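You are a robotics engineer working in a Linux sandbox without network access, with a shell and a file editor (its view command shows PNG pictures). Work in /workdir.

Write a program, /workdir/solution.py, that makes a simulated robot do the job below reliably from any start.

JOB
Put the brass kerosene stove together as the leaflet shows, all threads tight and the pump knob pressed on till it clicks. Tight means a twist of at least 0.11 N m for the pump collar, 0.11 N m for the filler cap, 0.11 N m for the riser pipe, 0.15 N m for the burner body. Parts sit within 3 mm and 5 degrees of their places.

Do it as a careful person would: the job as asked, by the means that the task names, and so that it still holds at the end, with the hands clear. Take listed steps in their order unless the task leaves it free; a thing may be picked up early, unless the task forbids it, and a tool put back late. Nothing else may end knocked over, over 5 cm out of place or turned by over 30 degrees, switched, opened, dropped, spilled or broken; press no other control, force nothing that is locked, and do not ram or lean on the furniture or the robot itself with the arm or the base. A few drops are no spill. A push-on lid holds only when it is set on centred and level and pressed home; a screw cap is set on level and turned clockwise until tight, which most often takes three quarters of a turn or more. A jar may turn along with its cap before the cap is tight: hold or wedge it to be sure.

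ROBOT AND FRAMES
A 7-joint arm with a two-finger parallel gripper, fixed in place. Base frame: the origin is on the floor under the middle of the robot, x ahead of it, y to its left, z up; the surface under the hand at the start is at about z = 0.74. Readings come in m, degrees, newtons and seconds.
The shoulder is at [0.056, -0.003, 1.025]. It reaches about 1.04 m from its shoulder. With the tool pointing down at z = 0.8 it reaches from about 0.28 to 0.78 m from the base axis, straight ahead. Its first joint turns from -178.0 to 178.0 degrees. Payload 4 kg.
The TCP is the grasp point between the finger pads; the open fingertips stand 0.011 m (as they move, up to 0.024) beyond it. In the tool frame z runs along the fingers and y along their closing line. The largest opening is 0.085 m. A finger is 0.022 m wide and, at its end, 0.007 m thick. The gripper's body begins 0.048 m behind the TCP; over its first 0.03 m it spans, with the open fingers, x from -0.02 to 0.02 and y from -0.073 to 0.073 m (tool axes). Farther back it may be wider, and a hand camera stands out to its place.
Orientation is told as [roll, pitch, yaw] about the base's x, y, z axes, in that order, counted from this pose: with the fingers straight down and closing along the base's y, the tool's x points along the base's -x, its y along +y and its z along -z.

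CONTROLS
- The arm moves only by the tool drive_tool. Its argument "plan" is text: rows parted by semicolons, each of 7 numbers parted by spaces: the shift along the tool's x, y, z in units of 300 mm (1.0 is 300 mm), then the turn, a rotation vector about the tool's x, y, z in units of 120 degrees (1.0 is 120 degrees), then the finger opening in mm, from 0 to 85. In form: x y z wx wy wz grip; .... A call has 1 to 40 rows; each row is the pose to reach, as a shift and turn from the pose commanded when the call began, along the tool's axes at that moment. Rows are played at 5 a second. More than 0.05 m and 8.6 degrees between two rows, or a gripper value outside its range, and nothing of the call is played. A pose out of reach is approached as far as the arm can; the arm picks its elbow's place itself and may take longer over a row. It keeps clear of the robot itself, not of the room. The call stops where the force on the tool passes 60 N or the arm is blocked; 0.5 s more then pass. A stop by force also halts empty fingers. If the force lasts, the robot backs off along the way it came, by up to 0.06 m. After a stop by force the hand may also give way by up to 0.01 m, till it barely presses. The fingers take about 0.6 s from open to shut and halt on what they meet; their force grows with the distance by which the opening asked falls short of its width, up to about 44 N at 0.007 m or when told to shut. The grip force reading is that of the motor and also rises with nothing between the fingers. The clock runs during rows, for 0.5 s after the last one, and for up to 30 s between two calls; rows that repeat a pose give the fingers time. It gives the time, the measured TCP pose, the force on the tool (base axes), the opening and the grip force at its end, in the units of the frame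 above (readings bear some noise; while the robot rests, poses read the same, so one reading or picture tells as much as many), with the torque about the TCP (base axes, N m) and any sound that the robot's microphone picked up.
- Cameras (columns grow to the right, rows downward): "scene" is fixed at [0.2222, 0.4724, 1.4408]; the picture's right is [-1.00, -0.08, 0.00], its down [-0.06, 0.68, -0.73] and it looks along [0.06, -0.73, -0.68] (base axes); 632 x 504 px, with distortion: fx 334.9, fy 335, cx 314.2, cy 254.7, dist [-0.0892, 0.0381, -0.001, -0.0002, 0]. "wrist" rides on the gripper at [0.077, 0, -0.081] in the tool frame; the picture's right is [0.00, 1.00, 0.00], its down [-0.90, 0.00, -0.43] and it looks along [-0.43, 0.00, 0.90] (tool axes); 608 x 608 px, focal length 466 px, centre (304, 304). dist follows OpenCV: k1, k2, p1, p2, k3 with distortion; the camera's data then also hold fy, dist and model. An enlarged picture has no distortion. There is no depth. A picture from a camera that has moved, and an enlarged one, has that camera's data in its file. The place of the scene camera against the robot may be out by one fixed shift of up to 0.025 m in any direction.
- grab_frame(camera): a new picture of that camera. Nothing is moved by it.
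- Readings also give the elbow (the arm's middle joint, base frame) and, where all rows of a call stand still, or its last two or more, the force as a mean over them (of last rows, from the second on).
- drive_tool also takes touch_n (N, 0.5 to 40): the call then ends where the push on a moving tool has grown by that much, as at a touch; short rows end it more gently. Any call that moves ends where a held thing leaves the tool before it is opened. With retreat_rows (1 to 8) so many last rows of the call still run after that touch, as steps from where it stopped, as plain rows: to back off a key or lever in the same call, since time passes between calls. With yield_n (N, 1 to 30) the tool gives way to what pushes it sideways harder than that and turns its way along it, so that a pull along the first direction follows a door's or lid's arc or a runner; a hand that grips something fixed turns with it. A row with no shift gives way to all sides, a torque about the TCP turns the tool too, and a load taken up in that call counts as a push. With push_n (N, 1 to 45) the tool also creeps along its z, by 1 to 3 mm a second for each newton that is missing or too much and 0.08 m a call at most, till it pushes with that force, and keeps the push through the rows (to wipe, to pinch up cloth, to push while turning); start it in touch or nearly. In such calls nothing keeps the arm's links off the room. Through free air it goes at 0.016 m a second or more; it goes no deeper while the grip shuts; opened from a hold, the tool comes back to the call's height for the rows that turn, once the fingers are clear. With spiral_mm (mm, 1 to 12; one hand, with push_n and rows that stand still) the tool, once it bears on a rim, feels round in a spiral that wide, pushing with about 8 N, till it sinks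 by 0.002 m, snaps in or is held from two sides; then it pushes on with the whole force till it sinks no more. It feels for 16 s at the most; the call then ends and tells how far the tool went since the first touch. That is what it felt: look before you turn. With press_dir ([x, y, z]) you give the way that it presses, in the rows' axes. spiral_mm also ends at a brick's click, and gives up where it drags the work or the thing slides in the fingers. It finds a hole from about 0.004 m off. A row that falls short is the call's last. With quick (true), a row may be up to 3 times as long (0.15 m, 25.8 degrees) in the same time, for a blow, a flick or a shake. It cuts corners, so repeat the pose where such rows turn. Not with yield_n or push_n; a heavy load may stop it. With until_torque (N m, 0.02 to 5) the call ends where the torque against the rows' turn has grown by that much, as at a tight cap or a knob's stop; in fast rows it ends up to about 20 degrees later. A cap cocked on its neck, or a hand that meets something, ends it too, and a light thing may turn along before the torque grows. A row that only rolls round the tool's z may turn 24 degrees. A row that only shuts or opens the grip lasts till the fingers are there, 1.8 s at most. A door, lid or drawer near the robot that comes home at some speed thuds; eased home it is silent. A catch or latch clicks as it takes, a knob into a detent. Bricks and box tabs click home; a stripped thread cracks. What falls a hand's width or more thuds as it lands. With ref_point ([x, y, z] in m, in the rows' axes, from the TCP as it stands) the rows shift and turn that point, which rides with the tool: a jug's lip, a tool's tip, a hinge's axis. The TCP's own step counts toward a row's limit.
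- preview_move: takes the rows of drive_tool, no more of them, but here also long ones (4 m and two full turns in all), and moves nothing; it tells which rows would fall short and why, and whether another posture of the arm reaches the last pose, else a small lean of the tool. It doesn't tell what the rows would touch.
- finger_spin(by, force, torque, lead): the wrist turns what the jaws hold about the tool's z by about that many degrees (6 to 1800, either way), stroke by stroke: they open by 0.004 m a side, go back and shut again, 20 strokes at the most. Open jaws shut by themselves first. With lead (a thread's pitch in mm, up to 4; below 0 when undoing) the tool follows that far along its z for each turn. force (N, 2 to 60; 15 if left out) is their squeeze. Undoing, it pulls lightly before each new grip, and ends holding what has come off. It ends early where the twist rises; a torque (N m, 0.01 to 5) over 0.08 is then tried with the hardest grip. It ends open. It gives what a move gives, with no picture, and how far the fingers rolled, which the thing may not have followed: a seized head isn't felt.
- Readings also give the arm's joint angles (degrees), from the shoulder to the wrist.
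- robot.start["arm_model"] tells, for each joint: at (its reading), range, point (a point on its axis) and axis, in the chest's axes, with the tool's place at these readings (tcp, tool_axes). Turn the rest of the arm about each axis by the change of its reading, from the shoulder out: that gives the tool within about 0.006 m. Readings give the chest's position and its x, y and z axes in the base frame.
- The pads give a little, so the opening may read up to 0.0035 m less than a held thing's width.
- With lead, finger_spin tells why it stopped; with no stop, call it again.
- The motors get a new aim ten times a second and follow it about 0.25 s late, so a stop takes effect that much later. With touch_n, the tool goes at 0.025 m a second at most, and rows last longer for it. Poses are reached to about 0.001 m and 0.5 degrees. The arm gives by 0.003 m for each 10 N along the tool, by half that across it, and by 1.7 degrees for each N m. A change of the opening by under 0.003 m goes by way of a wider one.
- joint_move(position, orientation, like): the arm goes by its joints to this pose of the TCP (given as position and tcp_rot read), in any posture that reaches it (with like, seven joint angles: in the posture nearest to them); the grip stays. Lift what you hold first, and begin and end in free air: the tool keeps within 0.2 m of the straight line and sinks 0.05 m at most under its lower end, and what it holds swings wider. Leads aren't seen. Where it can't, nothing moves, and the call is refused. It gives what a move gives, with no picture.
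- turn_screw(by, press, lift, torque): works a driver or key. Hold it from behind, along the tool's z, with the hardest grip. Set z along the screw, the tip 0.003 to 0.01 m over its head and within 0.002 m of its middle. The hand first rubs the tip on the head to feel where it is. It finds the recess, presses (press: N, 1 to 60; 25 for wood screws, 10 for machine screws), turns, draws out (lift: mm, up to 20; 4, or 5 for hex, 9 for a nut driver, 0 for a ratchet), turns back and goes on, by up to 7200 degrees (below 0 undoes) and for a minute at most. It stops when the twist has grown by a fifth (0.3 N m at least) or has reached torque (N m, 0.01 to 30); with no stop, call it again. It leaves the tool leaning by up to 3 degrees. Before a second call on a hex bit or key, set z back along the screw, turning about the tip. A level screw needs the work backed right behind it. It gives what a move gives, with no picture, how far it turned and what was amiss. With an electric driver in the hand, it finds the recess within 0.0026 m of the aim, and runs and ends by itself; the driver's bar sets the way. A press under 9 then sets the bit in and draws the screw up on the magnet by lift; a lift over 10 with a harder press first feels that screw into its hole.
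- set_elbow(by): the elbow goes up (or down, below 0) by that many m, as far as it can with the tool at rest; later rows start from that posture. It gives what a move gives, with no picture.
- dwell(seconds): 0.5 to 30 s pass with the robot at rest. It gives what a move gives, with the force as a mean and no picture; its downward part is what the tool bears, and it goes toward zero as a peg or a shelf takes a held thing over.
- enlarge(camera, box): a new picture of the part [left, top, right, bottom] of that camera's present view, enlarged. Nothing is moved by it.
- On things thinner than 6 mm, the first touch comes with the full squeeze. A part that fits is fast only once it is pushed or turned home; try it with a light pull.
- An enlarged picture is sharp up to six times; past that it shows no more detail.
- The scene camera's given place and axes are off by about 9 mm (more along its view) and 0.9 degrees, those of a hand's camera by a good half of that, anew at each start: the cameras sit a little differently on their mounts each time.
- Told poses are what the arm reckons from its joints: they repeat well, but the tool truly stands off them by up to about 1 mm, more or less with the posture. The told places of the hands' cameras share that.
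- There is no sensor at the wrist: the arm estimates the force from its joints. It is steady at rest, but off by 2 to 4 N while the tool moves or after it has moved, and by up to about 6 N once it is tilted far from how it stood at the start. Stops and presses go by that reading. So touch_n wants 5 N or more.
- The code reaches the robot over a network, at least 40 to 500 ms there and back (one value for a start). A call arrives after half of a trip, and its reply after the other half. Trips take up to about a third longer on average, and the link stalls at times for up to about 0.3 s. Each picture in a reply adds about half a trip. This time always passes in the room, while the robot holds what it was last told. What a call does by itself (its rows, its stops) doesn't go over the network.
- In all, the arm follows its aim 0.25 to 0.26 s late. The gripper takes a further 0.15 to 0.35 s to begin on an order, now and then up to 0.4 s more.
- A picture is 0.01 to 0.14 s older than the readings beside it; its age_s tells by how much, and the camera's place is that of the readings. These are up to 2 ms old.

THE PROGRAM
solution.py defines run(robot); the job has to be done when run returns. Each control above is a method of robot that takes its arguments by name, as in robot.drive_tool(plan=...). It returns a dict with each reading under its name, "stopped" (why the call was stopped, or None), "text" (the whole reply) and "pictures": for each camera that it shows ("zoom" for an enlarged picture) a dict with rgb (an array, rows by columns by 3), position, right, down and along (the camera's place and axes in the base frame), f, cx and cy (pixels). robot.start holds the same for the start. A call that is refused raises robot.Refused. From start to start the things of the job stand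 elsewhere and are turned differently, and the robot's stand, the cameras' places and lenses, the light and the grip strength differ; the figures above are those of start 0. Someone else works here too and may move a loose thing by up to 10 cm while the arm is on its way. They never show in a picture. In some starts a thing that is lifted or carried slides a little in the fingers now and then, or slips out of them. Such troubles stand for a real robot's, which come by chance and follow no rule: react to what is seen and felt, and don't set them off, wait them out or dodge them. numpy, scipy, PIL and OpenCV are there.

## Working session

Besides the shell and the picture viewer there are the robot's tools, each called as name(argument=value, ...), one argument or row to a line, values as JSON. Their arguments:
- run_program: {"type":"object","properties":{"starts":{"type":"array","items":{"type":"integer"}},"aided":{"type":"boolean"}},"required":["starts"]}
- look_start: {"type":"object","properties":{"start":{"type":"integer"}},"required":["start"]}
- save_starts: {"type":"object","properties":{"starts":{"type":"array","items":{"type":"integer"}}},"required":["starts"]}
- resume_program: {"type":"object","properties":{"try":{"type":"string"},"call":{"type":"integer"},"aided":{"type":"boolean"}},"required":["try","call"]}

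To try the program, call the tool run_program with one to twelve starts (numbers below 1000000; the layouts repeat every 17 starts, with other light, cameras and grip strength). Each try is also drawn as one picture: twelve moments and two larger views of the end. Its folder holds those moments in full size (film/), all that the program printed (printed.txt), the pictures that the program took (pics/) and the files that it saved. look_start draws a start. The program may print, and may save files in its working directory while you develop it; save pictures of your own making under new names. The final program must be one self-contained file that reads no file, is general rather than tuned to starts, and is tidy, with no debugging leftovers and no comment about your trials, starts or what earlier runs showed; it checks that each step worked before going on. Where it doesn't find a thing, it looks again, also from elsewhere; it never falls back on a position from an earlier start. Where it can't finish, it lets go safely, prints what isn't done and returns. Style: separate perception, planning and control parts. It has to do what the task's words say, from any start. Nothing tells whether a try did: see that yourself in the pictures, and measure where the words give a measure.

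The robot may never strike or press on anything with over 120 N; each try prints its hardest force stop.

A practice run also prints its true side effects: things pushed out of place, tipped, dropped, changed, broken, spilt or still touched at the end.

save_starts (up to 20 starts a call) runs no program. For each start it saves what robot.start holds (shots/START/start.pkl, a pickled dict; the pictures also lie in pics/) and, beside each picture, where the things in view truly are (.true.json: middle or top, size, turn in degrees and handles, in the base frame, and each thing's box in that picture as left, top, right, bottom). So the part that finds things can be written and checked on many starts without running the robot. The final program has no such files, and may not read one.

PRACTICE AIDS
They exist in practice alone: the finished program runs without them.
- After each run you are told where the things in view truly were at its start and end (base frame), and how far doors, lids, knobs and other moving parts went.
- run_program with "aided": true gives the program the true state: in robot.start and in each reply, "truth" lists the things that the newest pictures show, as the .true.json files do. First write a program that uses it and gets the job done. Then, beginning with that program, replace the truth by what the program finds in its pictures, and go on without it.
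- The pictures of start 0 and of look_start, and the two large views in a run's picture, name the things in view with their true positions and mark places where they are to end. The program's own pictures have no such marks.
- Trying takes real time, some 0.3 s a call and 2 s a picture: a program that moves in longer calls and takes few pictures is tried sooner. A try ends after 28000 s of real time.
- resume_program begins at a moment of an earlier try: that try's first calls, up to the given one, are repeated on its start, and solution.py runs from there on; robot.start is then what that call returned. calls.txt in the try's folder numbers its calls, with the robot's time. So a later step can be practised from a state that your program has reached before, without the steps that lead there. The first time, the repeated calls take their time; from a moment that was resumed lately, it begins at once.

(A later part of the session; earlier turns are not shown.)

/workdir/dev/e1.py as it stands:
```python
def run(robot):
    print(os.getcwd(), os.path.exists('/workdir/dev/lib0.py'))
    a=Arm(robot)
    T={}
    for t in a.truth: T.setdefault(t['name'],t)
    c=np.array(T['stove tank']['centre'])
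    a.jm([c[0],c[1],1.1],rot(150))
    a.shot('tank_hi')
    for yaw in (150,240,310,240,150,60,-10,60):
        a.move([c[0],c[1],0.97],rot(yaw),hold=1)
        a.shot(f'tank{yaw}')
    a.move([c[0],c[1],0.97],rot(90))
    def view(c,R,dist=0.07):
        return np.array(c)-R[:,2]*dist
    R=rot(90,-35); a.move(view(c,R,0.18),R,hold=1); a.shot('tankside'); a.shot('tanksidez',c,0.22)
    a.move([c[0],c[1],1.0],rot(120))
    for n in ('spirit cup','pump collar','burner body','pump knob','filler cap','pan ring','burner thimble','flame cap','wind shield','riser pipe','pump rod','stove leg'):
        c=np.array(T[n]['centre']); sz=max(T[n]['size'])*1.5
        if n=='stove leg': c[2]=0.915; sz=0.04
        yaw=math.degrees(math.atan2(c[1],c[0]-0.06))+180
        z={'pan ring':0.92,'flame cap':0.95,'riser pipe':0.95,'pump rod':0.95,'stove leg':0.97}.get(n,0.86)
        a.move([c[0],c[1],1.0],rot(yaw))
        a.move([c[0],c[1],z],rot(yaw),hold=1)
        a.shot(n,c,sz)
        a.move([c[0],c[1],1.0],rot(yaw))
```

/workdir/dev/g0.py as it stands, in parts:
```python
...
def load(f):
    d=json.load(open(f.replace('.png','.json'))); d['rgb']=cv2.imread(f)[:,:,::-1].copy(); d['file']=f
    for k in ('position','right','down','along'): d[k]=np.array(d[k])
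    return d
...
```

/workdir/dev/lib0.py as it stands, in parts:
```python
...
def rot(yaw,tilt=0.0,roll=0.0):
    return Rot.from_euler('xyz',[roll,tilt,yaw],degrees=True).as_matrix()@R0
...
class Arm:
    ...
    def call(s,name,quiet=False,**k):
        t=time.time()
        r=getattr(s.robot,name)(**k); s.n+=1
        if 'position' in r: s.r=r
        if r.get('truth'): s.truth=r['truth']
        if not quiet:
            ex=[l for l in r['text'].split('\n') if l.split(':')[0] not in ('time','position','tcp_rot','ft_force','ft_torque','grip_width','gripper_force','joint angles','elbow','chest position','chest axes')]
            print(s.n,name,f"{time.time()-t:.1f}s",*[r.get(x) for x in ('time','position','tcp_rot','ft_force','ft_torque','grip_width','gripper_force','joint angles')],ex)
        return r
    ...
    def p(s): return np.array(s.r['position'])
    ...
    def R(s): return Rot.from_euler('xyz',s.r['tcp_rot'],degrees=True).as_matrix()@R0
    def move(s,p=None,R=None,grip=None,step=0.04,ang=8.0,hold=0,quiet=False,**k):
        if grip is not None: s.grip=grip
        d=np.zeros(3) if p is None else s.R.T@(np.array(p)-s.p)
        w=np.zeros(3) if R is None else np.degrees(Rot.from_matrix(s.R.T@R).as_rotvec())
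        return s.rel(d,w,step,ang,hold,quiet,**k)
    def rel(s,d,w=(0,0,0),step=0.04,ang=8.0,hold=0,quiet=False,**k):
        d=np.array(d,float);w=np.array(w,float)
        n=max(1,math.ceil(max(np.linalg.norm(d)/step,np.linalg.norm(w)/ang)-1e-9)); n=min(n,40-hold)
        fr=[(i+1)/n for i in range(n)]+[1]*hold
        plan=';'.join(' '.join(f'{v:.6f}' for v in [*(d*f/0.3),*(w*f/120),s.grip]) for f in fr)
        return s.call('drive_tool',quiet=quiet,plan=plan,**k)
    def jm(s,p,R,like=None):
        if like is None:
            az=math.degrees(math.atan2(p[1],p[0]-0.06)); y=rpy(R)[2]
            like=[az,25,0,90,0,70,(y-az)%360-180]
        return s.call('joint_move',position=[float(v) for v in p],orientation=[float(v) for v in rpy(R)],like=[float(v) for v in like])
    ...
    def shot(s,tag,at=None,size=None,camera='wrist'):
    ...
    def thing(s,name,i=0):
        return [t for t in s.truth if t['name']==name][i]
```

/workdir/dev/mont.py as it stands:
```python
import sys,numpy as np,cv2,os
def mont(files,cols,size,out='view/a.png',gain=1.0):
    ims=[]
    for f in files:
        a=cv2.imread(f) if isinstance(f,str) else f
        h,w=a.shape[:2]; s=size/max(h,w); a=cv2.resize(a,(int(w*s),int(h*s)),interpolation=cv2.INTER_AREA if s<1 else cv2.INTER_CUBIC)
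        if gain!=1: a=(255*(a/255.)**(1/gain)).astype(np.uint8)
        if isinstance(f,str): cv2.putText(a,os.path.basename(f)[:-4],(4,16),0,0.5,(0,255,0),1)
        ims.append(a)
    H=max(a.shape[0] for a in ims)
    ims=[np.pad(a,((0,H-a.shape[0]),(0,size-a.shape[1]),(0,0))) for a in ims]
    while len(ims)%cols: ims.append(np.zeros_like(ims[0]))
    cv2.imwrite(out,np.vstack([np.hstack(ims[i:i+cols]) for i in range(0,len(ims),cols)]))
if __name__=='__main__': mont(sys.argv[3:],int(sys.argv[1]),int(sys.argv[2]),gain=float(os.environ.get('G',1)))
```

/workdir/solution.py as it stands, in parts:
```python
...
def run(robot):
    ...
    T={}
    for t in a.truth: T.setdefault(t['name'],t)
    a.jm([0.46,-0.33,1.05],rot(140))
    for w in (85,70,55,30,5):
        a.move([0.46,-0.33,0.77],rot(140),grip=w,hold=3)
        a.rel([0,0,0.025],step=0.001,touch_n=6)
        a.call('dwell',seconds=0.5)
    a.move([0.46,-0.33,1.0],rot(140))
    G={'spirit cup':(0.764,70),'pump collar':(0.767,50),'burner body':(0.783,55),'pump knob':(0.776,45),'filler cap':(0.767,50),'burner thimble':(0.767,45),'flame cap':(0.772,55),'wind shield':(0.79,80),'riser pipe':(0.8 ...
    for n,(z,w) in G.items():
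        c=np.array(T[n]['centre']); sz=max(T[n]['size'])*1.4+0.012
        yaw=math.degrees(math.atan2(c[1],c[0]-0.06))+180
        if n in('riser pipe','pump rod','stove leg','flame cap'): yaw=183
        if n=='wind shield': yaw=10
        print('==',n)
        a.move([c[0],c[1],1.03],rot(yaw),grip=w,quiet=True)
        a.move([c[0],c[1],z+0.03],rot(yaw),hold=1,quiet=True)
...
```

View /workdir/view/a.png

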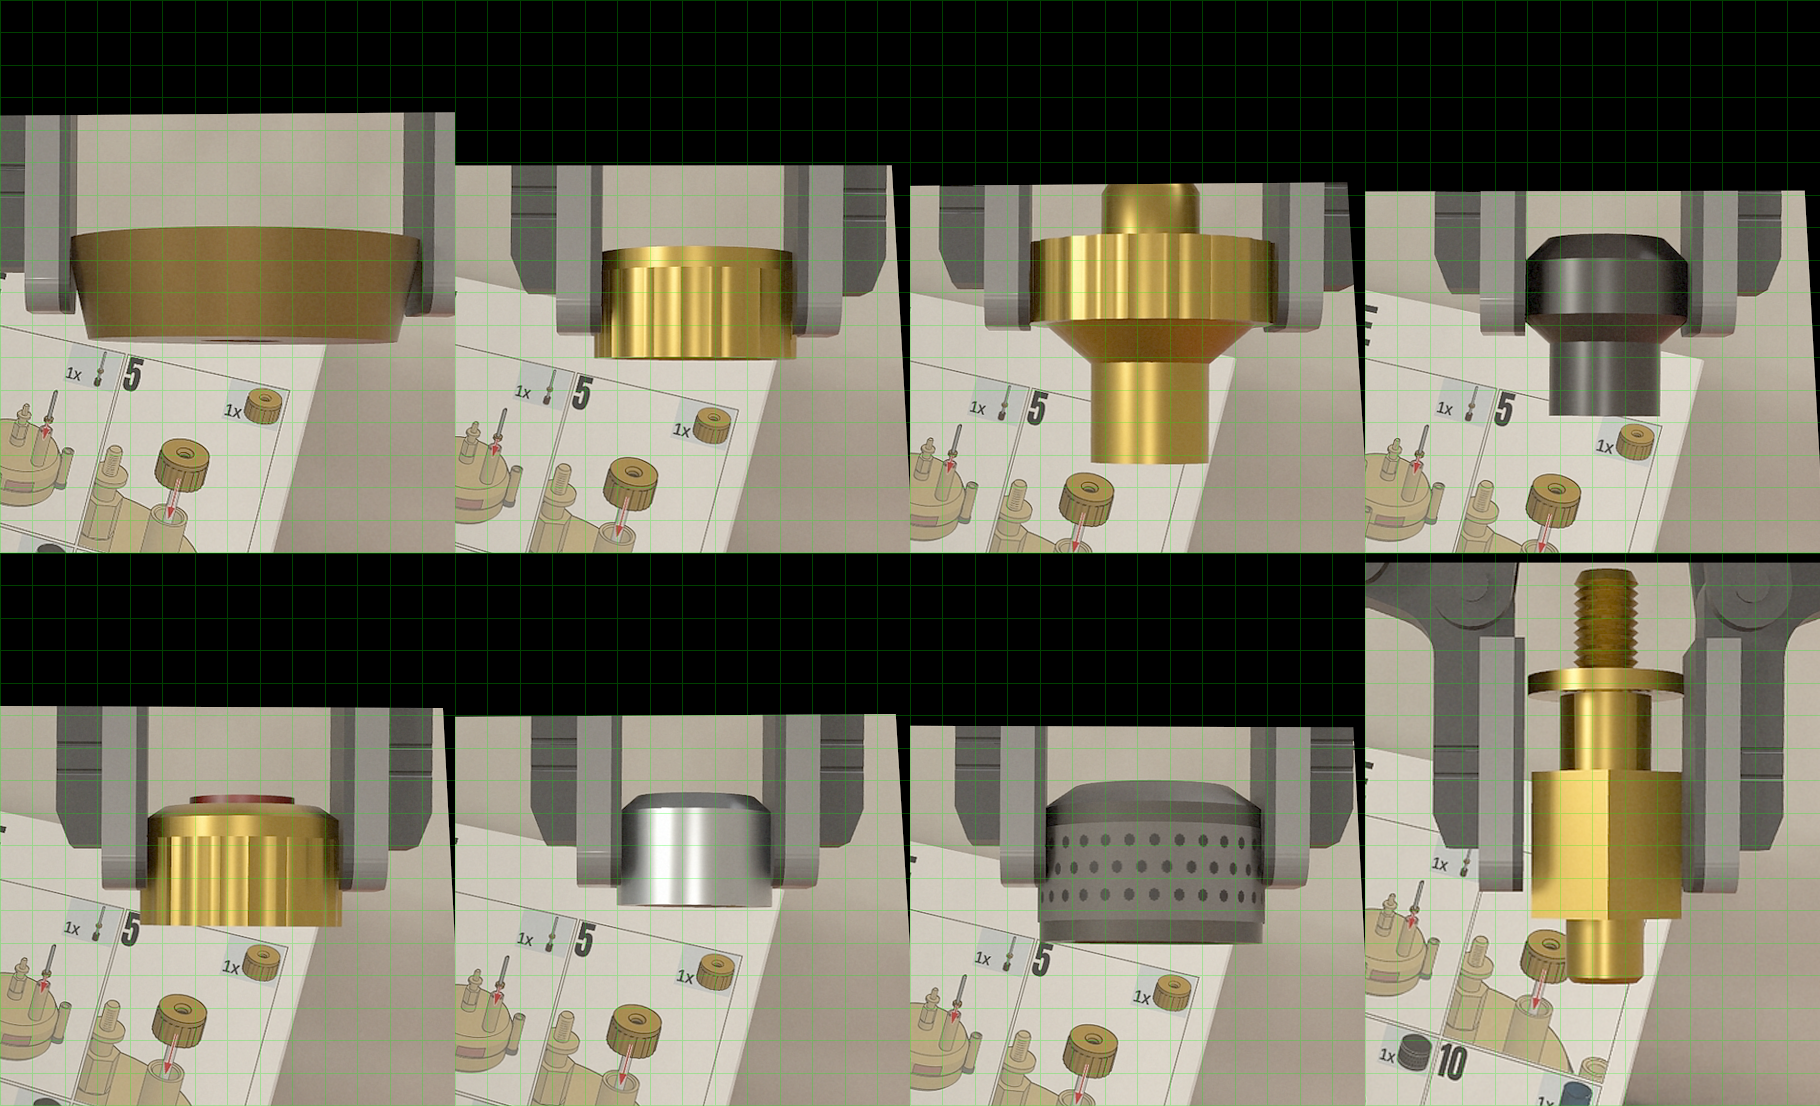

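```bash
cd /workdir; sed -i "s/'chest position','chest axes')\]/'chest position','chest axes',\"joints allow a turn about the tool's z of\")]/; s/,'gripper_force','joint angles')\],ex)/,'gripper_force')],round(r.get('joint angles',[0])[-1]),ex)/" dev/lib0.py
cat > dev/e3lib.py <<'E'
TC=np.array([0.3176,-0.1922]); TA=3.19
def site(r,a): return TC+r*np.array([math.cos(math.radians(TA+a)),math.sin(math.radians(TA+a))])
POS={'pump rod':(0.399,0.025),'spirit cup':(0.364,-0.363),'burner thimble':(0.511,-0.177),'flame cap':(0.488,0.134),'wind shield':(0.255,0.079),'filler cap':(0.289,-0.572),'riser pipe':(0.4,-0.02),'pump collar':(0.291,-0.379),'burner body':(0.226,-0.412),'pump knob':(0.355,-0.502)}
def tr(a,*names):
    for t in a.truth:
        if t['name'] in names: print('   T',t['name'],t['centre'],t['yaw'],t['tilt'],t['foot_top_z'],{k:v for k,v in t.items() if k not in('name','centre','yaw','tilt','foot_top_z','size','box')})
def fine(a,p,R):
    for i in range(3):
        a.move(p,R,step=0.01,hold=1,quiet=True)
        if np.linalg.norm(a.p-p)<0.0003: break
    print('   fine',i,np.round((a.p-p)*1000,1),a.r['tcp_rot'])
def pick(a,n,z,w,yaw=None,c=None,hi=1.05):
    c=POS[n] if c is None else c
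    if yaw is None: yaw=math.degrees(math.atan2(c[1],c[0]-0.06))+180
    print('==',n)
    a.move([*c,hi],rot(yaw),grip=w,quiet=True)
    a.move([*c,z+0.03],rot(yaw),hold=1,quiet=True)
    fine(a,[*c,z],rot(yaw))
    a.move(grip=0)
    a.move([*c,z+0.06],rot(yaw),step=0.015,quiet=True)
    a.move([*c,hi],rot(yaw),quiet=True)
def put(a,n,c,z,yaw=150,depth=0.02,hi=1.05):
    a.move([*c,hi],rot(yaw),quiet=True)
    a.move([*c,z+0.02],rot(yaw),hold=1,quiet=True)
    fine(a,[*c,z+0.003],rot(yaw)); tr(a,n)
    a.shot(n+' pre',a.p+a.R[:,2]*0.03,0.09)
    a.rel([0,0,depth+0.003],step=0.0015,touch_n=7); tr(a,n)
    a.shot(n+' set',a.p+a.R[:,2]*0.03,0.09)
def leave(a,n,w,hi=1.05):
    a.move(grip=w,quiet=True); p=a.p
    a.move(p+[0,0,0.06],step=0.02,quiet=True)
    a.shot(n+' done',p+a.R[:,2]*0.02,0.09); tr(a,n,'stove tank')
    a.move([*p[:2],hi],quiet=True)
E
cat > dev/e3.py <<'E'
def run(robot):
    a=Arm(robot)
    a.jm([0.4,-0.33,1.05],rot(140))
    n='filler cap'
    pick(a,n,0.767,50,hi=0.95); put(a,n,site(.058,-60),0.826+0.027,hi=0.95)
    for i in range(3):
        r=a.call('finger_spin',by=360,force=20,torque=0.16,lead=1.5); tr(a,n,'stove tank')
        if r['stopped']: print(r['stopped']); break
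    leave(a,n,50)
    n='riser pipe'
    pick(a,n,0.816,45,yaw=183); put(a,n,site(0,0),0.822+0.038)
    for i in range(3):
        r=a.call('finger_spin',by=360,force=20,torque=0.16,lead=1.5); tr(a,n,'stove tank')
        if r['stopped']: print(r['stopped']); break
    print({k:v for k,v in r.items() if k not in('truth','text')})
    leave(a,n,50)
E
cat dev/lib0.py dev/e3lib.py dev/e3.py > solution.py
```

```text
(no output)
```

run_program(
  starts=[9],
  aided=true,
)

```text
start 9: the program ran to its end; ended at 254 s after 45 calls; force stops 0; side effects: none; picture: runs/007_start9/film.png
truly, at the start (base frame, m): stove tank middle [0.33, -0.191, 0.803], turned 93.0 degrees; pump rod middle [0.399, 0.025, 0.79], turned -87.0 degrees; spirit cup middle [0.364, -0.363, 0.747], turned 2.0 degrees; burner thimble middle [0.511, -0.177, 0.748], turned 44.0 degrees; flame cap middle [0.488, 0.134, 0.752], turned -135.0 degrees; wind shield middle [0.255, 0.079, 0.765], turned 165.0 degrees; stove leg middle [0.397, 0.07, 0.835], turned -87.0 degrees; stove leg middle [0.395, 0.115, 0.835], turned -87.0 degrees; stove leg middle [0.393, 0.16, 0.835], turned -87.0 degrees; pan ring middle [0.575, -0.493, 0.75], turned -143.0 degrees; filler cap middle [0.289, -0.572, 0.75], turned -106.0 degrees; riser pipe middle [0.4, -0.02, 0.809], turned -87.0 degrees; pump collar middle [0.291, -0.379, 0.748], turned 13.0 degrees; burner body middle [0.226, -0.412, 0.761], turned 167.0 degrees; pump knob middle [0.355, -0.502, 0.753], turned 132.0 degrees; leaflet middle [0.668, -0.024, 0.873], turned -94.0 degrees
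truly, at the end (base frame, m): stove tank middle [0.33, -0.191, 0.803], turned 93.0 degrees; pump rod middle [0.399, 0.025, 0.79], turned -87.0 degrees; spirit cup middle [0.364, -0.363, 0.747], turned 2.0 degrees; burner thimble middle [0.511, -0.177, 0.748], turned 44.0 degrees; flame cap middle [0.488, 0.134, 0.752], turned -135.0 degrees; wind shield middle [0.255, 0.079, 0.765], turned 165.0 degrees; stove leg middle [0.397, 0.07, 0.835], turned -87.0 degrees; stove leg middle [0.395, 0.115, 0.835], turned -87.0 degrees; stove leg middle [0.393, 0.16, 0.835], turned -87.0 degrees; pan ring middle [0.575, -0.493, 0.75], turned -143.0 degrees; filler cap middle [0.35, -0.241, 0.826], turned -67.0 degrees; riser pipe middle [0.318, -0.192, 0.844], turned -116.0 degrees; pump collar middle [0.291, -0.379, 0.748], turned 13.0 degrees; burner body middle [0.226, -0.412, 0.761], turned 167.0 degrees; pump knob middle [0.355, -0.502, 0.753], turned 132.0 degrees; peg block middle [0.397, 0.07, 0.764], turned 93.0 degrees
0.1, 0.0, -176.9]
28 drive_tool 0.8s 141.8 [0.3999, -0.0198, 0.8158] [-0.1, 0.0, -176.9] [-1.1, -0.7, -1.8] [0.12, -0.08, 0.07] 0.026 25.7 25 ['mean force: [-1.16, -0.73, -1.88]']
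   fine 2 [0.4 0.2 0.3] [0.1, 0.2, 150.0]
   T riser pipe [0.318, -0.192, 0.857] -121.0 0 [0.825, 0.888] {}
36 shot riser pipe pre
37 drive_tool 1.6s 155.1 [0.3173, -0.1918, 0.8545] [0.1, 0.2, 150.0] [-2.0, -0.3, -1.0] [0.19, -0.27, 0.13] 0.026 25.4 30 ["stopped in row 9: the force on the tool changed by as much as was asked; the commanded pose now lies on the row's line, as far along as the tool got"]
   T riser pipe [0.318, -0.192, 0.848] -121.0 0 [0.817, 0.88] {}
38 shot riser pipe set
39 finger_spin 13.1s 177.7 [0.3177, -0.1918, 0.8531] [-0.1, -0.3, -30.0] [-4.3, -1.4, -3.1] [0.18, -0.5, 0.07] 0.0392 0.1 -119 ['mean force: [-4.13, -1.24, -2.85]', 'fingers rolled: 360.0', 'strokes: 3']
   T stove tank [0.329, -0.192, 0.803] 93.0 0 [0.74, 0.865] {}
   T riser pipe [0.318, -0.192, 0.847] -121.0 0 [0.815, 0.878] {}
40 finger_spin 18.0s 209.8 [0.3178, -0.1921, 0.8519] [-0.6, -0.4, -30.4] [-2.2, -1.7, -2.4] [0.27, -0.31, 0.17] 0.0392 0.0 -124 ['mean force: [-2.11, -1.73, -2.34]', 'fingers rolled: 360.0', 'strokes: 3']
   T stove tank [0.329, -0.192, 0.803] 93.0 0 [0.74, 0.865] {}
   T riser pipe [0.318, -0.192, 0.845] -121.0 0 [0.814, 0.877] {}
41 finger_spin 20.9s 249.4 [0.3183, -0.1915, 0.8504] [-0.4, 0.4, 34.3] [-3.2, -0.3, -2.5] [0.06, -0.45, 0.12] 0.0392 0.0 -75 ['mean force: [-3.25, -0.04, -2.28]', 'fingers rolled: 323.0', 'strokes: 4', 'stopped: the twist at the wrist rose to the torque asked for']
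   T stove tank [0.33, -0.191, 0.803] 93.0 0 [0.74, 0.865] {}
   T riser pipe [0.318, -0.192, 0.844] -116.0 0 [0.812, 0.875] {}
the twist at the wrist rose to the torque asked for
{'stopped': 'the twist at the wrist rose to the torque asked for', 'time': 249.4, 'position': [0.3183, -0.1915, 0.8504], 'tcp_rot': [-0.4, 0.4, 34.3], 'ft_force': [-3.2, -0.3, -2.5], 'mean force': [-3.25, -0.04, -2.28], 'ft_torque': [0.06, -0.45, 0.12], 'grip_width': 0.0392, 'gripper_force': 0.0, 'joint angles': [2.1, 25.7, 50.9, 127.1, -30.9, 39.9, -75.2], 'elbow': [0.2469, -0.0011, 1.4019], 'chest position': [0.0001, 0.0001, 1.025], 'chest axes': [[1.0, 0.0, 0.0], [0.0, 1.0, 0.0], [0.0, 0.0, 1.0]], 'fingers rolled': 323.0, 'strokes': 4, 'pictures': {}}
44 shot riser pipe done
   T stove tank [0.33, -0.191, 0.803] 93.0 0 [0.74, 0.865] {}
   T riser pipe [0.318, -0.192, 0.844] -116.0 0 [0.812, 0.875] {}
```

```bash
cd /workdir; head -c 4000 runs/007_start9/printed.txt; python3 dev/mont.py 6 320 $(ls runs/007_start9/pics/*zoom.png | head -18)
```

```text
1 joint_move 2.7s 8.0 [0.4001, -0.3299, 1.05] [0.2, 0.0, 140.1] [-3.1, 0.1, -2.9] [0.05, -0.43, 0.16] 0.0852 0.0 8 []
== filler cap
   fine 2 [-0.4  0.2 -0.6] [0.0, -0.3, 111.8]
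7 drive_tool 0.7s 18.4 [0.2887, -0.5718, 0.7663] [0.0, -0.3, 111.8] [-3.7, -1.6, -0.4] [0.22, -0.59, 0.19] 0.0296 25.9 11 ['mean force: [-3.63, -1.59, -0.72]']
   fine 2 [ 0.2 -0.4 -0.1] [0.0, 0.0, 150.0]
   T filler cap [0.35, -0.242, 0.839] -68.0 0 [0.83, 0.849] {}
15 shot filler cap pre
16 drive_tool 2.2s 31.4 [0.3491, -0.24, 0.8468] [0.0, 0.1, 150.0] [-3.4, 0.4, 0.2] [0.15, -0.44, 0.11] 0.0296 25.5 15 ["stopped in row 9: the force on the tool changed by as much as was asked; the commanded pose now lies on the row's line, as far along as the tool got"]
   T filler cap [0.35, -0.24, 0.83] -68.0 0 [0.82, 0.84] {}
17 shot filler cap set
18 finger_spin 17.0s 54.5 [0.3499, -0.2405, 0.8456] [-0.2, -0.2, -29.9] [-3.4, -1.6, -0.4] [0.3, -0.49, 0.16] 0.0448 0.1 -128 ['mean force: [-3.28, -1.82, -0.86]', 'fingers rolled: 360.0', 'strokes: 3']
   T stove tank [0.33, -0.191, 0.803] 93.0 0 [0.74, 0.865] {}
   T filler cap [0.35, -0.24, 0.829] -66.0 0 [0.819, 0.839] {}
19 finger_spin 21.1s 87.0 [0.3493, -0.2402, 0.845] [-0.6, 0.2, -29.9] [-1.7, -1.4, -0.8] [0.32, -0.22, -0.02] 0.0448 0.1 -128 ['mean force: [-1.63, -1.12, -0.71]', 'fingers rolled: 360.0', 'strokes: 3']
   T stove tank [0.33, -0.191, 0.803] 93.0 0 [0.74, 0.865] {}
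   T filler cap [0.35, -0.241, 0.827] -66.0 0 [0.818, 0.837] {}
20 finger_spin 26.4s 128.3 [0.3495, -0.2404, 0.8433] [-0.4, 0.5, 31.3] [-1.6, -1.0, -1.9] [0.25, -0.27, 0.06] 0.0448 0.0 -78 ['mean force: [-1.73, -1.29, -1.75]', 'fingers rolled: 321.0', 'strokes: 4', 'stopped: the twist at the wrist rose to the torque asked for']
   T stove tank [0.33, -0.191, 0.803] 93.0 0 [0.74, 0.865] {}
   T filler cap [0.35, -0.241, 0.826] -67.0 0 [0.816, 0.836] {}
the twist at the wrist rose to the torque asked for
23 shot filler cap done
   T stove tank [0.33, -0.191, 0.803] 93.0 0 [0.74, 0.865] {}
   T filler cap [0.35, -0.241, 0.826] -67.0 0 [0.816, 0.836] {}
== riser pipe
   fine 0 [0.1 0.2 0. ] [-0.1, 0.0, -176.9]
28 drive_tool 0.8s 141.8 [0.3999, -0.0198, 0.8158] [-0.1, 0.0, -176.9] [-1.1, -0.7, -1.8] [0.12, -0.08, 0.07] 0.026 25.7 25 ['mean force: [-1.16, -0.73, -1.88]']
   fine 2 [0.4 0.2 0.3] [0.1, 0.2, 150.0]
   T riser pipe [0.318, -0.192, 0.857] -121.0 0 [0.825, 0.888] {}
36 shot riser pipe pre
37 drive_tool 1.6s 155.1 [0.3173, -0.1918, 0.8545] [0.1, 0.2, 150.0] [-2.0, -0.3, -1.0] [0.19, -0.27, 0.13] 0.026 25.4 30 ["stopped in row 9: the force on the tool changed by as much as was asked; the commanded pose now lies on the row's line, as far along as the tool got"]
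   T riser pipe [0.318, -0.192, 0.848] -121.0 0 [0.817, 0.88] {}
38 shot riser pipe set
39 finger_spin 13.1s 177.7 [0.3177, -0.1918, 0.8531] [-0.1, -0.3, -30.0] [-4.3, -1.4, -3.1] [0.18, -0.5, 0.07] 0.0392 0.1 -119 ['mean force: [-4.13, -1.24, -2.85]', 'fingers rolled: 360.0', 'strokes: 3']
   T stove tank [0.329, -0.192, 0.803] 93.0 0 [0.74, 0.865] {}
   T riser pipe [0.318, -0.192, 0.847] -121.0 0 [0.815, 0.878] {}
40 finger_spin 18.0s 209.8 [0.3178, -0.1921, 0.8519] [-0.6, -0.4, -30.4] [-2.2, -1.7, -2.4] [0.27, -0.31, 0.17] 0.0392 0.0 -124 ['mean force: [-2.11, -1.73, -2.34]', 'fingers rolled: 360.0', 'strokes: 3']
   T stove tank [0.329, -0.192, 0.803] 93.0 0 [0.74, 0.865] {}
   T riser pipe [0.318, -0.192, 0.845] -121.0 0 [0.814, 0.877] {}
41 finger_spin 20.9s 249.4 [0.3183, -0.1915, 0.8504] [-0.4, 0.4, 34.3] [-3.2, -0.3, -2.5] [0.06, -0.45, 0.12] 0.0392 0.0 -75 ['mean force: [-3.25, -0.04, -2.28]', 'fingers rolled: 323.0', 'strokes: 4', 'stopped: the twist at the wrist rose to the torque asked for']
   T stove tank [0.33, -0.191, 0.803] 93.0 0 [0.74, 0.865] {}
   T riser pipe [0.318, -0.192, 0.844] -116.0 0 [0.812, 0.875] {}
the twist at the wrist rose to the torque asked for
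{'stopped': 'the twist at the wrist rose to the torque asked for', 'time': 249.4, 'position': [0.31
```

View /workdir/view/a.png

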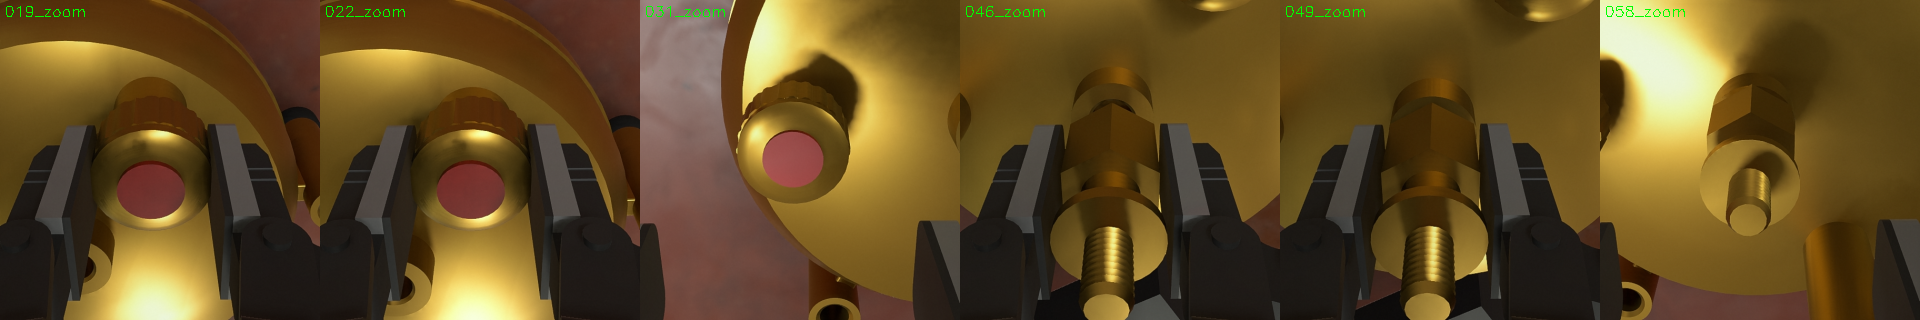

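```bash
cd /workdir; cat > dev/e4.py <<'E'
def run(robot):
    a=Arm(robot); n='filler cap'
    def log(s):
        r=a.r; print(s,r['tcp_rot'][2],r['ft_torque'][2],r['ft_force'],a.thing(n)['yaw'],a.thing('stove tank')['yaw'],r['stopped'],[l for l in r['text'].split('\n') if 'sound' in l or 'heard' in l])
    a.move(grip=0,quiet=True); log('grip')
    for i in range(12):
        a.rel([0,0,0],[0,0,-4],quiet=True); log('back')
    for i in range(34):
        a.rel([0,0,0],[0,0,4],quiet=True); log('fwd')
    for i in range(10):
        a.rel([0,0,0],[0,0,-4],quiet=True); log('back')
    a.move(grip=45,quiet=True); log('open')
    for i in range(6):
        a.rel([0,0,0],[0,0,4],quiet=True); log('free')
E
cat dev/lib0.py dev/e3lib.py dev/e4.py > solution.py
```

```text
(no output)
```

resume_program(
  try="007_start9",
  call=20,
  aided=true,
)

```text
start 9: the program ran to its end; ended at 184 s after 64 calls; force stops 0; side effects: none; picture: runs/008_start9/film.png
truly, at the start (base frame, m): stove tank middle [0.33, -0.191, 0.803], turned 93.0 degrees; pump rod middle [0.399, 0.025, 0.79], turned -87.0 degrees; spirit cup middle [0.364, -0.363, 0.747], turned 2.0 degrees; burner thimble middle [0.511, -0.177, 0.748], turned 44.0 degrees; flame cap middle [0.488, 0.134, 0.752], turned -135.0 degrees; wind shield middle [0.255, 0.079, 0.765], turned 165.0 degrees; stove leg middle [0.397, 0.07, 0.835], turned -87.0 degrees; stove leg middle [0.395, 0.115, 0.835], turned -87.0 degrees; stove leg middle [0.393, 0.16, 0.835], turned -87.0 degrees; pan ring middle [0.575, -0.493, 0.75], turned -143.0 degrees; filler cap middle [0.289, -0.572, 0.75], turned -106.0 degrees; riser pipe middle [0.4, -0.02, 0.809], turned -87.0 degrees; pump collar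 middle [0.291, -0.379, 0.748], turned 13.0 degrees; burner body middle [0.226, -0.412, 0.761], turned 167.0 degrees; pump knob middle [0.355, -0.502, 0.753], turned 132.0 degrees; leaflet middle [0.668, -0.024, 0.873], turned -94.0 degrees
truly, at the end (base frame, m): stove tank middle [0.33, -0.191, 0.803], turned 93.0 degrees; pump rod middle [0.399, 0.025, 0.79], turned -87.0 degrees; spirit cup middle [0.364, -0.363, 0.747], turned 2.0 degrees; burner thimble middle [0.511, -0.177, 0.748], turned 44.0 degrees; flame cap middle [0.488, 0.134, 0.752], turned -135.0 degrees; wind shield middle [0.255, 0.079, 0.765], turned 165.0 degrees; stove leg middle [0.397, 0.07, 0.835], turned -87.0 degrees; stove leg middle [0.395, 0.115, 0.835], turned -87.0 degrees; stove leg middle [0.393, 0.16, 0.835], turned -87.0 degrees; pan ring middle [0.575, -0.493, 0.75], turned -143.0 degrees; filler cap middle [0.35, -0.241, 0.826], turned -28.0 degrees; riser pipe middle [0.4, -0.02, 0.809], turned -87.0 degrees; pump collar middle [0.291, -0.379, 0.748], turned 13.0 degrees; burner body middle [0.226, -0.412, 0.761], turned 167.0 degrees; pump knob middle [0.355, -0.502, 0.753], turned 132.0 degrees; peg block middle [0.397, 0.07, 0.764], turned 93.0 degrees
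3.0 93.0 None []
fwd 59.3 0.18 [-1.9, -0.4, -1.7] -48.0 93.0 None []
fwd 55.7 0.18 [-3.6, -0.2, -1.4] -51.0 93.0 None []
fwd 51.6 0.17 [-1.8, -1.9, -1.9] -55.0 93.0 None []
fwd 47.5 0.28 [-1.8, -0.7, -1.1] -59.0 93.0 None []
fwd 43.5 0.21 [-4.0, -0.6, -1.7] -63.0 93.0 None []
fwd 39.7 0.28 [-2.4, -1.1, -2.1] -67.0 93.0 None []
fwd 36.3 0.5 [-2.1, -0.3, -0.6] -68.0 93.0 None []
fwd 32.0 0.4 [-3.0, -1.0, -2.3] -68.0 93.0 None []
fwd 27.7 0.41 [-1.6, -1.0, -1.5] -68.0 93.0 None []
fwd 23.8 0.23 [-1.9, -1.3, -2.1] -68.0 93.0 None []
fwd 19.7 0.17 [-2.3, -0.2, -2.3] -68.0 93.0 None []
fwd 15.5 0.13 [-0.6, -1.2, -1.9] -68.0 93.0 None []
fwd 11.6 0.11 [-0.8, -0.6, -2.0] -68.0 93.0 None []
fwd 7.6 0.12 [-1.8, 0.1, -2.2] -68.0 93.0 None []
fwd 3.9 0.39 [-3.7, -2.4, -0.3] -68.0 93.0 None []
fwd 0.1 0.41 [-3.6, -1.9, -0.9] -68.0 93.0 None []
fwd -3.9 0.43 [-3.5, -0.4, -1.7] -68.0 93.0 None []
fwd -7.9 0.37 [-3.6, -1.0, -1.0] -68.0 93.0 None []
fwd -12.4 0.31 [-1.9, 0.6, -2.2] -68.0 93.0 None []
fwd -16.2 0.19 [-2.3, -1.4, -0.6] -68.0 93.0 None []
fwd -20.4 0.17 [-3.7, -1.4, -1.6] -68.0 93.0 None []
fwd -24.7 0.09 [-2.7, -0.3, -0.3] -68.0 93.0 None []
fwd -28.5 0.12 [-2.2, -1.8, -2.3] -68.0 93.0 None []
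fwd -32.2 0.36 [-2.9, -0.1, -1.2] -68.0 93.0 None []
fwd -35.9 0.43 [-0.6, -2.3, -1.6] -68.0 93.0 None []
fwd -40.2 0.43 [-2.3, -0.7, -0.2] -68.0 93.0 None []
fwd -44.1 0.39 [-2.3, -0.2, -1.0] -68.0 93.0 None []
fwd -48.0 0.26 [-1.1, 0.8, -1.4] -68.0 93.0 None []
fwd -52.4 0.26 [-4.0, -0.6, -0.3] -68.0 93.0 None []
fwd -56.3 0.23 [-3.8, -0.7, -2.0] -68.0 93.0 None []
back -52.9 -0.11 [-2.1, -1.1, -1.9] -65.0 93.0 None []
back -49.2 -0.18 [-2.1, -1.6, -1.7] -61.0 93.0 None []
back -45.0 -0.06 [-4.1, -0.2, -2.1] -57.0 93.0 None []
back -41.1 -0.04 [-2.2, -1.8, -2.2] -53.0 93.0 None []
back -36.6 0.03 [-3.2, -2.9, -1.3] -48.0 93.0 None []
back -32.9 0.1 [-3.5, 0.4, -2.5] -45.0 93.0 None []
back -28.4 0.14 [-3.5, -1.0, -1.4] -40.0 93.0 None []
back -24.6 0.06 [-4.0, -1.0, -2.6] -36.0 93.0 None []
back -20.9 0.09 [-4.8, -1.0, -3.0] -33.0 93.0 None []
back -16.9 0.05 [-3.2, -1.3, -1.7] -29.0 93.0 None []
open -16.4 0.08 [-3.0, -1.0, -1.4] -28.0 93.0 None []
free -20.5 0.04 [-3.6, -1.0, -2.4] -28.0 93.0 None []
free -24.5 0.06 [-4.0, -0.3, -2.0] -28.0 93.0 None []
free -28.6 0.02 [-2.9, -0.8, -2.2] -28.0 93.0 None []
free -32.5 0.13 [-2.8, -2.6, -1.6] -28.0 93.0 None []
free -36.6 0.1 [-3.7, -0.3, -2.9] -28.0 93.0 None []
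free -40.7 0.03 [-3.4, -0.7, -1.9] -28.0 93.0 None []
```

```bash
cd /workdir; ls runs; head -14 runs/008*/printed.txt
```

```text
002_start1
003_start9
004_start9
005_start9
006_start9
007_start9
008_start9
grip 31.3 0.08 [-1.4, -1.6, -2.0] -67.0 93.0 None []
back 35.3 0.12 [-5.0, -2.8, -1.2] -67.0 93.0 None []
back 39.0 -0.14 [-0.4, -2.5, -1.0] -67.0 93.0 None []
back 43.0 -0.22 [-0.9, 0.3, -2.5] -64.0 93.0 None []
back 47.0 -0.1 [-2.1, -2.4, -2.1] -60.0 93.0 None []
back 51.2 0.05 [-2.8, -1.7, -2.4] -55.0 93.0 None []
back 55.3 0.02 [-2.8, -2.1, -2.1] -51.0 93.0 None []
back 59.1 0.09 [-2.9, -0.8, -2.1] -48.0 93.0 None []
back 63.3 0.09 [-1.7, -1.2, -2.3] -43.0 93.0 None []
back 67.3 0.05 [-1.8, -2.2, -1.5] -39.0 93.0 None []
back 71.2 0.04 [-3.1, -2.8, -3.1] -36.0 93.0 None []
back 75.3 0.11 [-3.8, -1.0, -3.5] -31.0 93.0 None []
back 79.4 0.04 [-1.5, -0.7, -2.6] -27.0 93.0 None []
fwd 75.4 0.06 [-2.8, -0.7, -1.9] -32.0 93.0 None []
```

```bash
cd /workdir; cat > dev/e5.py <<'E'
def show(a,n,off,sz):
    S=a.scene
    d=S['along']*np.cos(.3)-S['down']*np.sin(.3); dn=np.cross(d,S['right']); q=S['position']+0.27*d
    a.shot(n+' hand',a.p+a.R[:,2]*min(off,0.03),0.1)
    for ang in (0,-40):
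        zt=dn
        if ang: zt=S['right']*np.cos(np.radians(ang))+d*np.sin(np.radians(ang))
        yt=np.cross(zt,d); yt/=np.linalg.norm(yt); R=Rot.from_matrix(np.array([np.cross(yt,zt),yt,zt]).T).as_matrix()
        if not ang: a.move([0.35,-0.3,1.15],rot(160),quiet=True)
        a.move(q-R[:,2]*off,R,quiet=True)
        a.shot(n+str(ang),a.p+a.R[:,2]*off,sz,'scene')
    a.move([0.35,-0.3,1.15],rot(160),quiet=True)
def run(robot):
    a=Arm(robot); a.scene=pickle.load(open('/workdir/shots/9/start.pkl','rb'))['pictures']['scene']
    n='pump rod'
    pick(a,n,0.837,25,yaw=243); show(a,n,0.047,0.14); put(a,n,site(.058,60),0.865+0.091,depth=0.06); leave(a,n,25)
    n='pump collar'
    pick(a,n,0.767,50); put(a,n,site(.058,60),0.90+0.027,depth=0.05)
    r=a.call('finger_spin',by=1400,force=20,torque=0.22,lead=1.5); tr(a,n,'stove tank','pump rod')
    leave(a,n,50)
    n='spirit cup'
    pick(a,n,0.764,70); put(a,n,site(0,0),0.875+0.024,depth=0.03); leave(a,n,65)
    n='burner body'
    pick(a,n,0.783,55); put(a,n,site(0,0),0.875+0.043,depth=0.03)
    r=a.call('finger_spin',by=1400,force=20,torque=0.28,lead=1.5); tr(a,n,'stove tank','riser pipe','spirit cup')
    leave(a,n,55)
    n='burner thimble'
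    pick(a,n,0.767,45); put(a,n,site(0,0),0.906+0.027,depth=0.03); leave(a,n,40)
    n='flame cap'
    pick(a,n,0.772,55,yaw=183); put(a,n,site(0,0),0.914+0.032,depth=0.03); leave(a,n,50)
    n='wind shield'
    pick(a,n,0.79,80,yaw=200); show(a,n,0.025,0.11); put(a,n,site(0,0),0.922+0.05,depth=0.06); leave(a,n,75)
    n='pump knob'
    pick(a,n,0.776,45); put(a,n,site(.058,60),0.905+0.036,yaw=63,depth=0.03)
E
cat dev/lib0.py dev/e3lib.py dev/e5.py > solution.py
```

```text
(no output)
```

resume_program(
  try="007_start9",
  call=45,
  aided=true,
)

```text
start 9: the program ran to its end; ended at 451 s after 172 calls; force stops 0; side effects: none; picture: runs/009_start9/film.png
truly, at the start (base frame, m): stove tank middle [0.33, -0.191, 0.803], turned 93.0 degrees; pump rod middle [0.399, 0.025, 0.79], turned -87.0 degrees; spirit cup middle [0.364, -0.363, 0.747], turned 2.0 degrees; burner thimble middle [0.511, -0.177, 0.748], turned 44.0 degrees; flame cap middle [0.488, 0.134, 0.752], turned -135.0 degrees; wind shield middle [0.255, 0.079, 0.765], turned 165.0 degrees; stove leg middle [0.397, 0.07, 0.835], turned -87.0 degrees; stove leg middle [0.395, 0.115, 0.835], turned -87.0 degrees; stove leg middle [0.393, 0.16, 0.835], turned -87.0 degrees; pan ring middle [0.575, -0.493, 0.75], turned -143.0 degrees; filler cap middle [0.289, -0.572, 0.75], turned -106.0 degrees; riser pipe middle [0.4, -0.02, 0.809], turned -87.0 degrees; pump collar middle [0.291, -0.379, 0.748], turned 13.0 degrees; burner body middle [0.226, -0.412, 0.761], turned 167.0 degrees; pump knob middle [0.355, -0.502, 0.753], turned 132.0 degrees; leaflet middle [0.668, -0.024, 0.873], turned -94.0 degrees
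truly, at the end (base frame, m): stove tank middle [0.33, -0.191, 0.803], turned 93.0 degrees; spirit cup middle [0.364, -0.363, 0.747], turned 2.0 degrees; burner thimble middle [0.511, -0.177, 0.748], turned 44.0 degrees; wind shield middle [0.255, 0.079, 0.765], turned 165.0 degrees; stove leg middle [0.397, 0.07, 0.835], turned -87.0 degrees; stove leg middle [0.395, 0.115, 0.835], turned -87.0 degrees; stove leg middle [0.393, 0.16, 0.835], turned -87.0 degrees; pan ring middle [0.575, -0.493, 0.75], turned -143.0 degrees; filler cap middle [0.35, -0.241, 0.826], turned -67.0 degrees; riser pipe middle [0.318, -0.192, 0.844], turned -116.0 degrees; pump collar middle [0.291, -0.379, 0.748], turned 13.0 degrees; burner body middle [0.226, -0.412, 0.761], turned 167.0 degrees; pump knob middle [0.355, -0.502, 0.753], turned 132.0 degrees; peg block middle [0.397, 0.07, 0.764], turned 93.0 degrees
0.177, 0.748] 44.0 0 [0.74, 0.756] {}
105 shot burner thimble set
108 shot burner thimble done
   T stove tank [0.33, -0.191, 0.803] 93.0 0 [0.74, 0.865] {}
   T burner thimble [0.511, -0.177, 0.748] 44.0 0 [0.74, 0.756] {}
== flame cap
   fine 2 [-167.7 -428.8  270.7] [34.8, -22.6, -132.8]
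115 drive_tool 0.6s 386.6 [0.3201, -0.2943, 1.0427] [34.8, -22.3, -132.9] [-5.6, -2.7, -2.1] [0.06, -0.7, 0.74] 0.0 19.2 -175 ['mean force: [-5.18, -2.81, -2.1]']
   fine 2 [ -3.1 -96.   90.2] [34.2, -21.0, -133.7]
   T flame cap [0.488, 0.134, 0.752] -135.0 0 [0.74, 0.763] {}
123 shot flame cap pre
124 drive_tool 2.3s 397.7 [0.3182, -0.3054, 1.0158] [34.2, -21.0, -133.7] [-3.7, -1.9, -0.4] [0.19, -0.39, 0.46] 0.0 19.8 -176 ['out of reach, approached as far as the arm can: row 21 (row 21: joint 6, 7 at its end (1 is at the shoulder); short by 0.003 m and 0.0 degrees)']
   T flame cap [0.488, 0.134, 0.752] -135.0 0 [0.74, 0.763] {}
125 shot flame cap set
128 shot flame cap done
   T stove tank [0.33, -0.191, 0.803] 93.0 0 [0.74, 0.865] {}
   T flame cap [0.488, 0.134, 0.752] -135.0 0 [0.74, 0.763] {}
== wind shield
   fine 2 [  43.6 -316.6  219.5] [29.2, -16.2, -135.6]
135 drive_tool 0.8s 409.0 [0.2986, -0.2376, 1.0097] [29.2, -16.2, -135.6] [-5.1, -2.3, -1.3] [0.22, -0.69, 0.5] 0.0 19.2 -176 ['mean force: [-5.11, -2.29, -1.48]']
138 shot wind shield hand
141 shot wind shield0
143 shot wind shield-40
   fine 2 [-35.4 -28.5  33.8] [28.6, -14.4, -138.6]
   T wind shield [0.255, 0.079, 0.765] 165.0 0 [0.74, 0.79] {}
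150 shot wind shield pre
151 drive_tool 4.3s 428.4 [0.289, -0.253, 0.9553] [28.5, -14.4, -138.6] [-5.5, -3.3, -0.8] [0.44, -0.74, 0.48] 0.0 19.1 -176 []
   T wind shield [0.255, 0.079, 0.765] 165.0 0 [0.74, 0.79] {}
152 shot wind shield set
155 shot wind shield done
   T stove tank [0.33, -0.191, 0.803] 93.0 0 [0.74, 0.865] {}
   T wind shield [0.255, 0.079, 0.765] 165.0 0 [0.74, 0.79] {}
== pump knob
   fine 2 [-72.2 245.  223.6] [28.8, -13.5, -139.2]
162 drive_tool 0.7s 439.2 [0.283, -0.2574, 0.9991] [28.8, -13.5, -139.3] [-5.1, -2.3, -1.0] [0.26, -0.65, 0.49] 0.0 21.4 -176 ['mean force: [-4.98, -2.01, -1.22]']
   fine 2 [ -67.6 -117.    53.1] [29.1, -12.6, -140.9]
   T pump knob [0.355, -0.502, 0.753] 132.0 0 [0.74, 0.767] {}
170 shot pump knob pre
171 drive_tool 2.1s 450.6 [0.2797, -0.2735, 0.9692] [29.1, -12.6, -140.9] [-5.3, -3.9, 0.1] [0.5, -0.68, 0.55] 0.0 20.7 -176 []
   T pump knob [0.355, -0.502, 0.753] 132.0 0 [0.74, 0.767] {}
172 shot pump knob set
```

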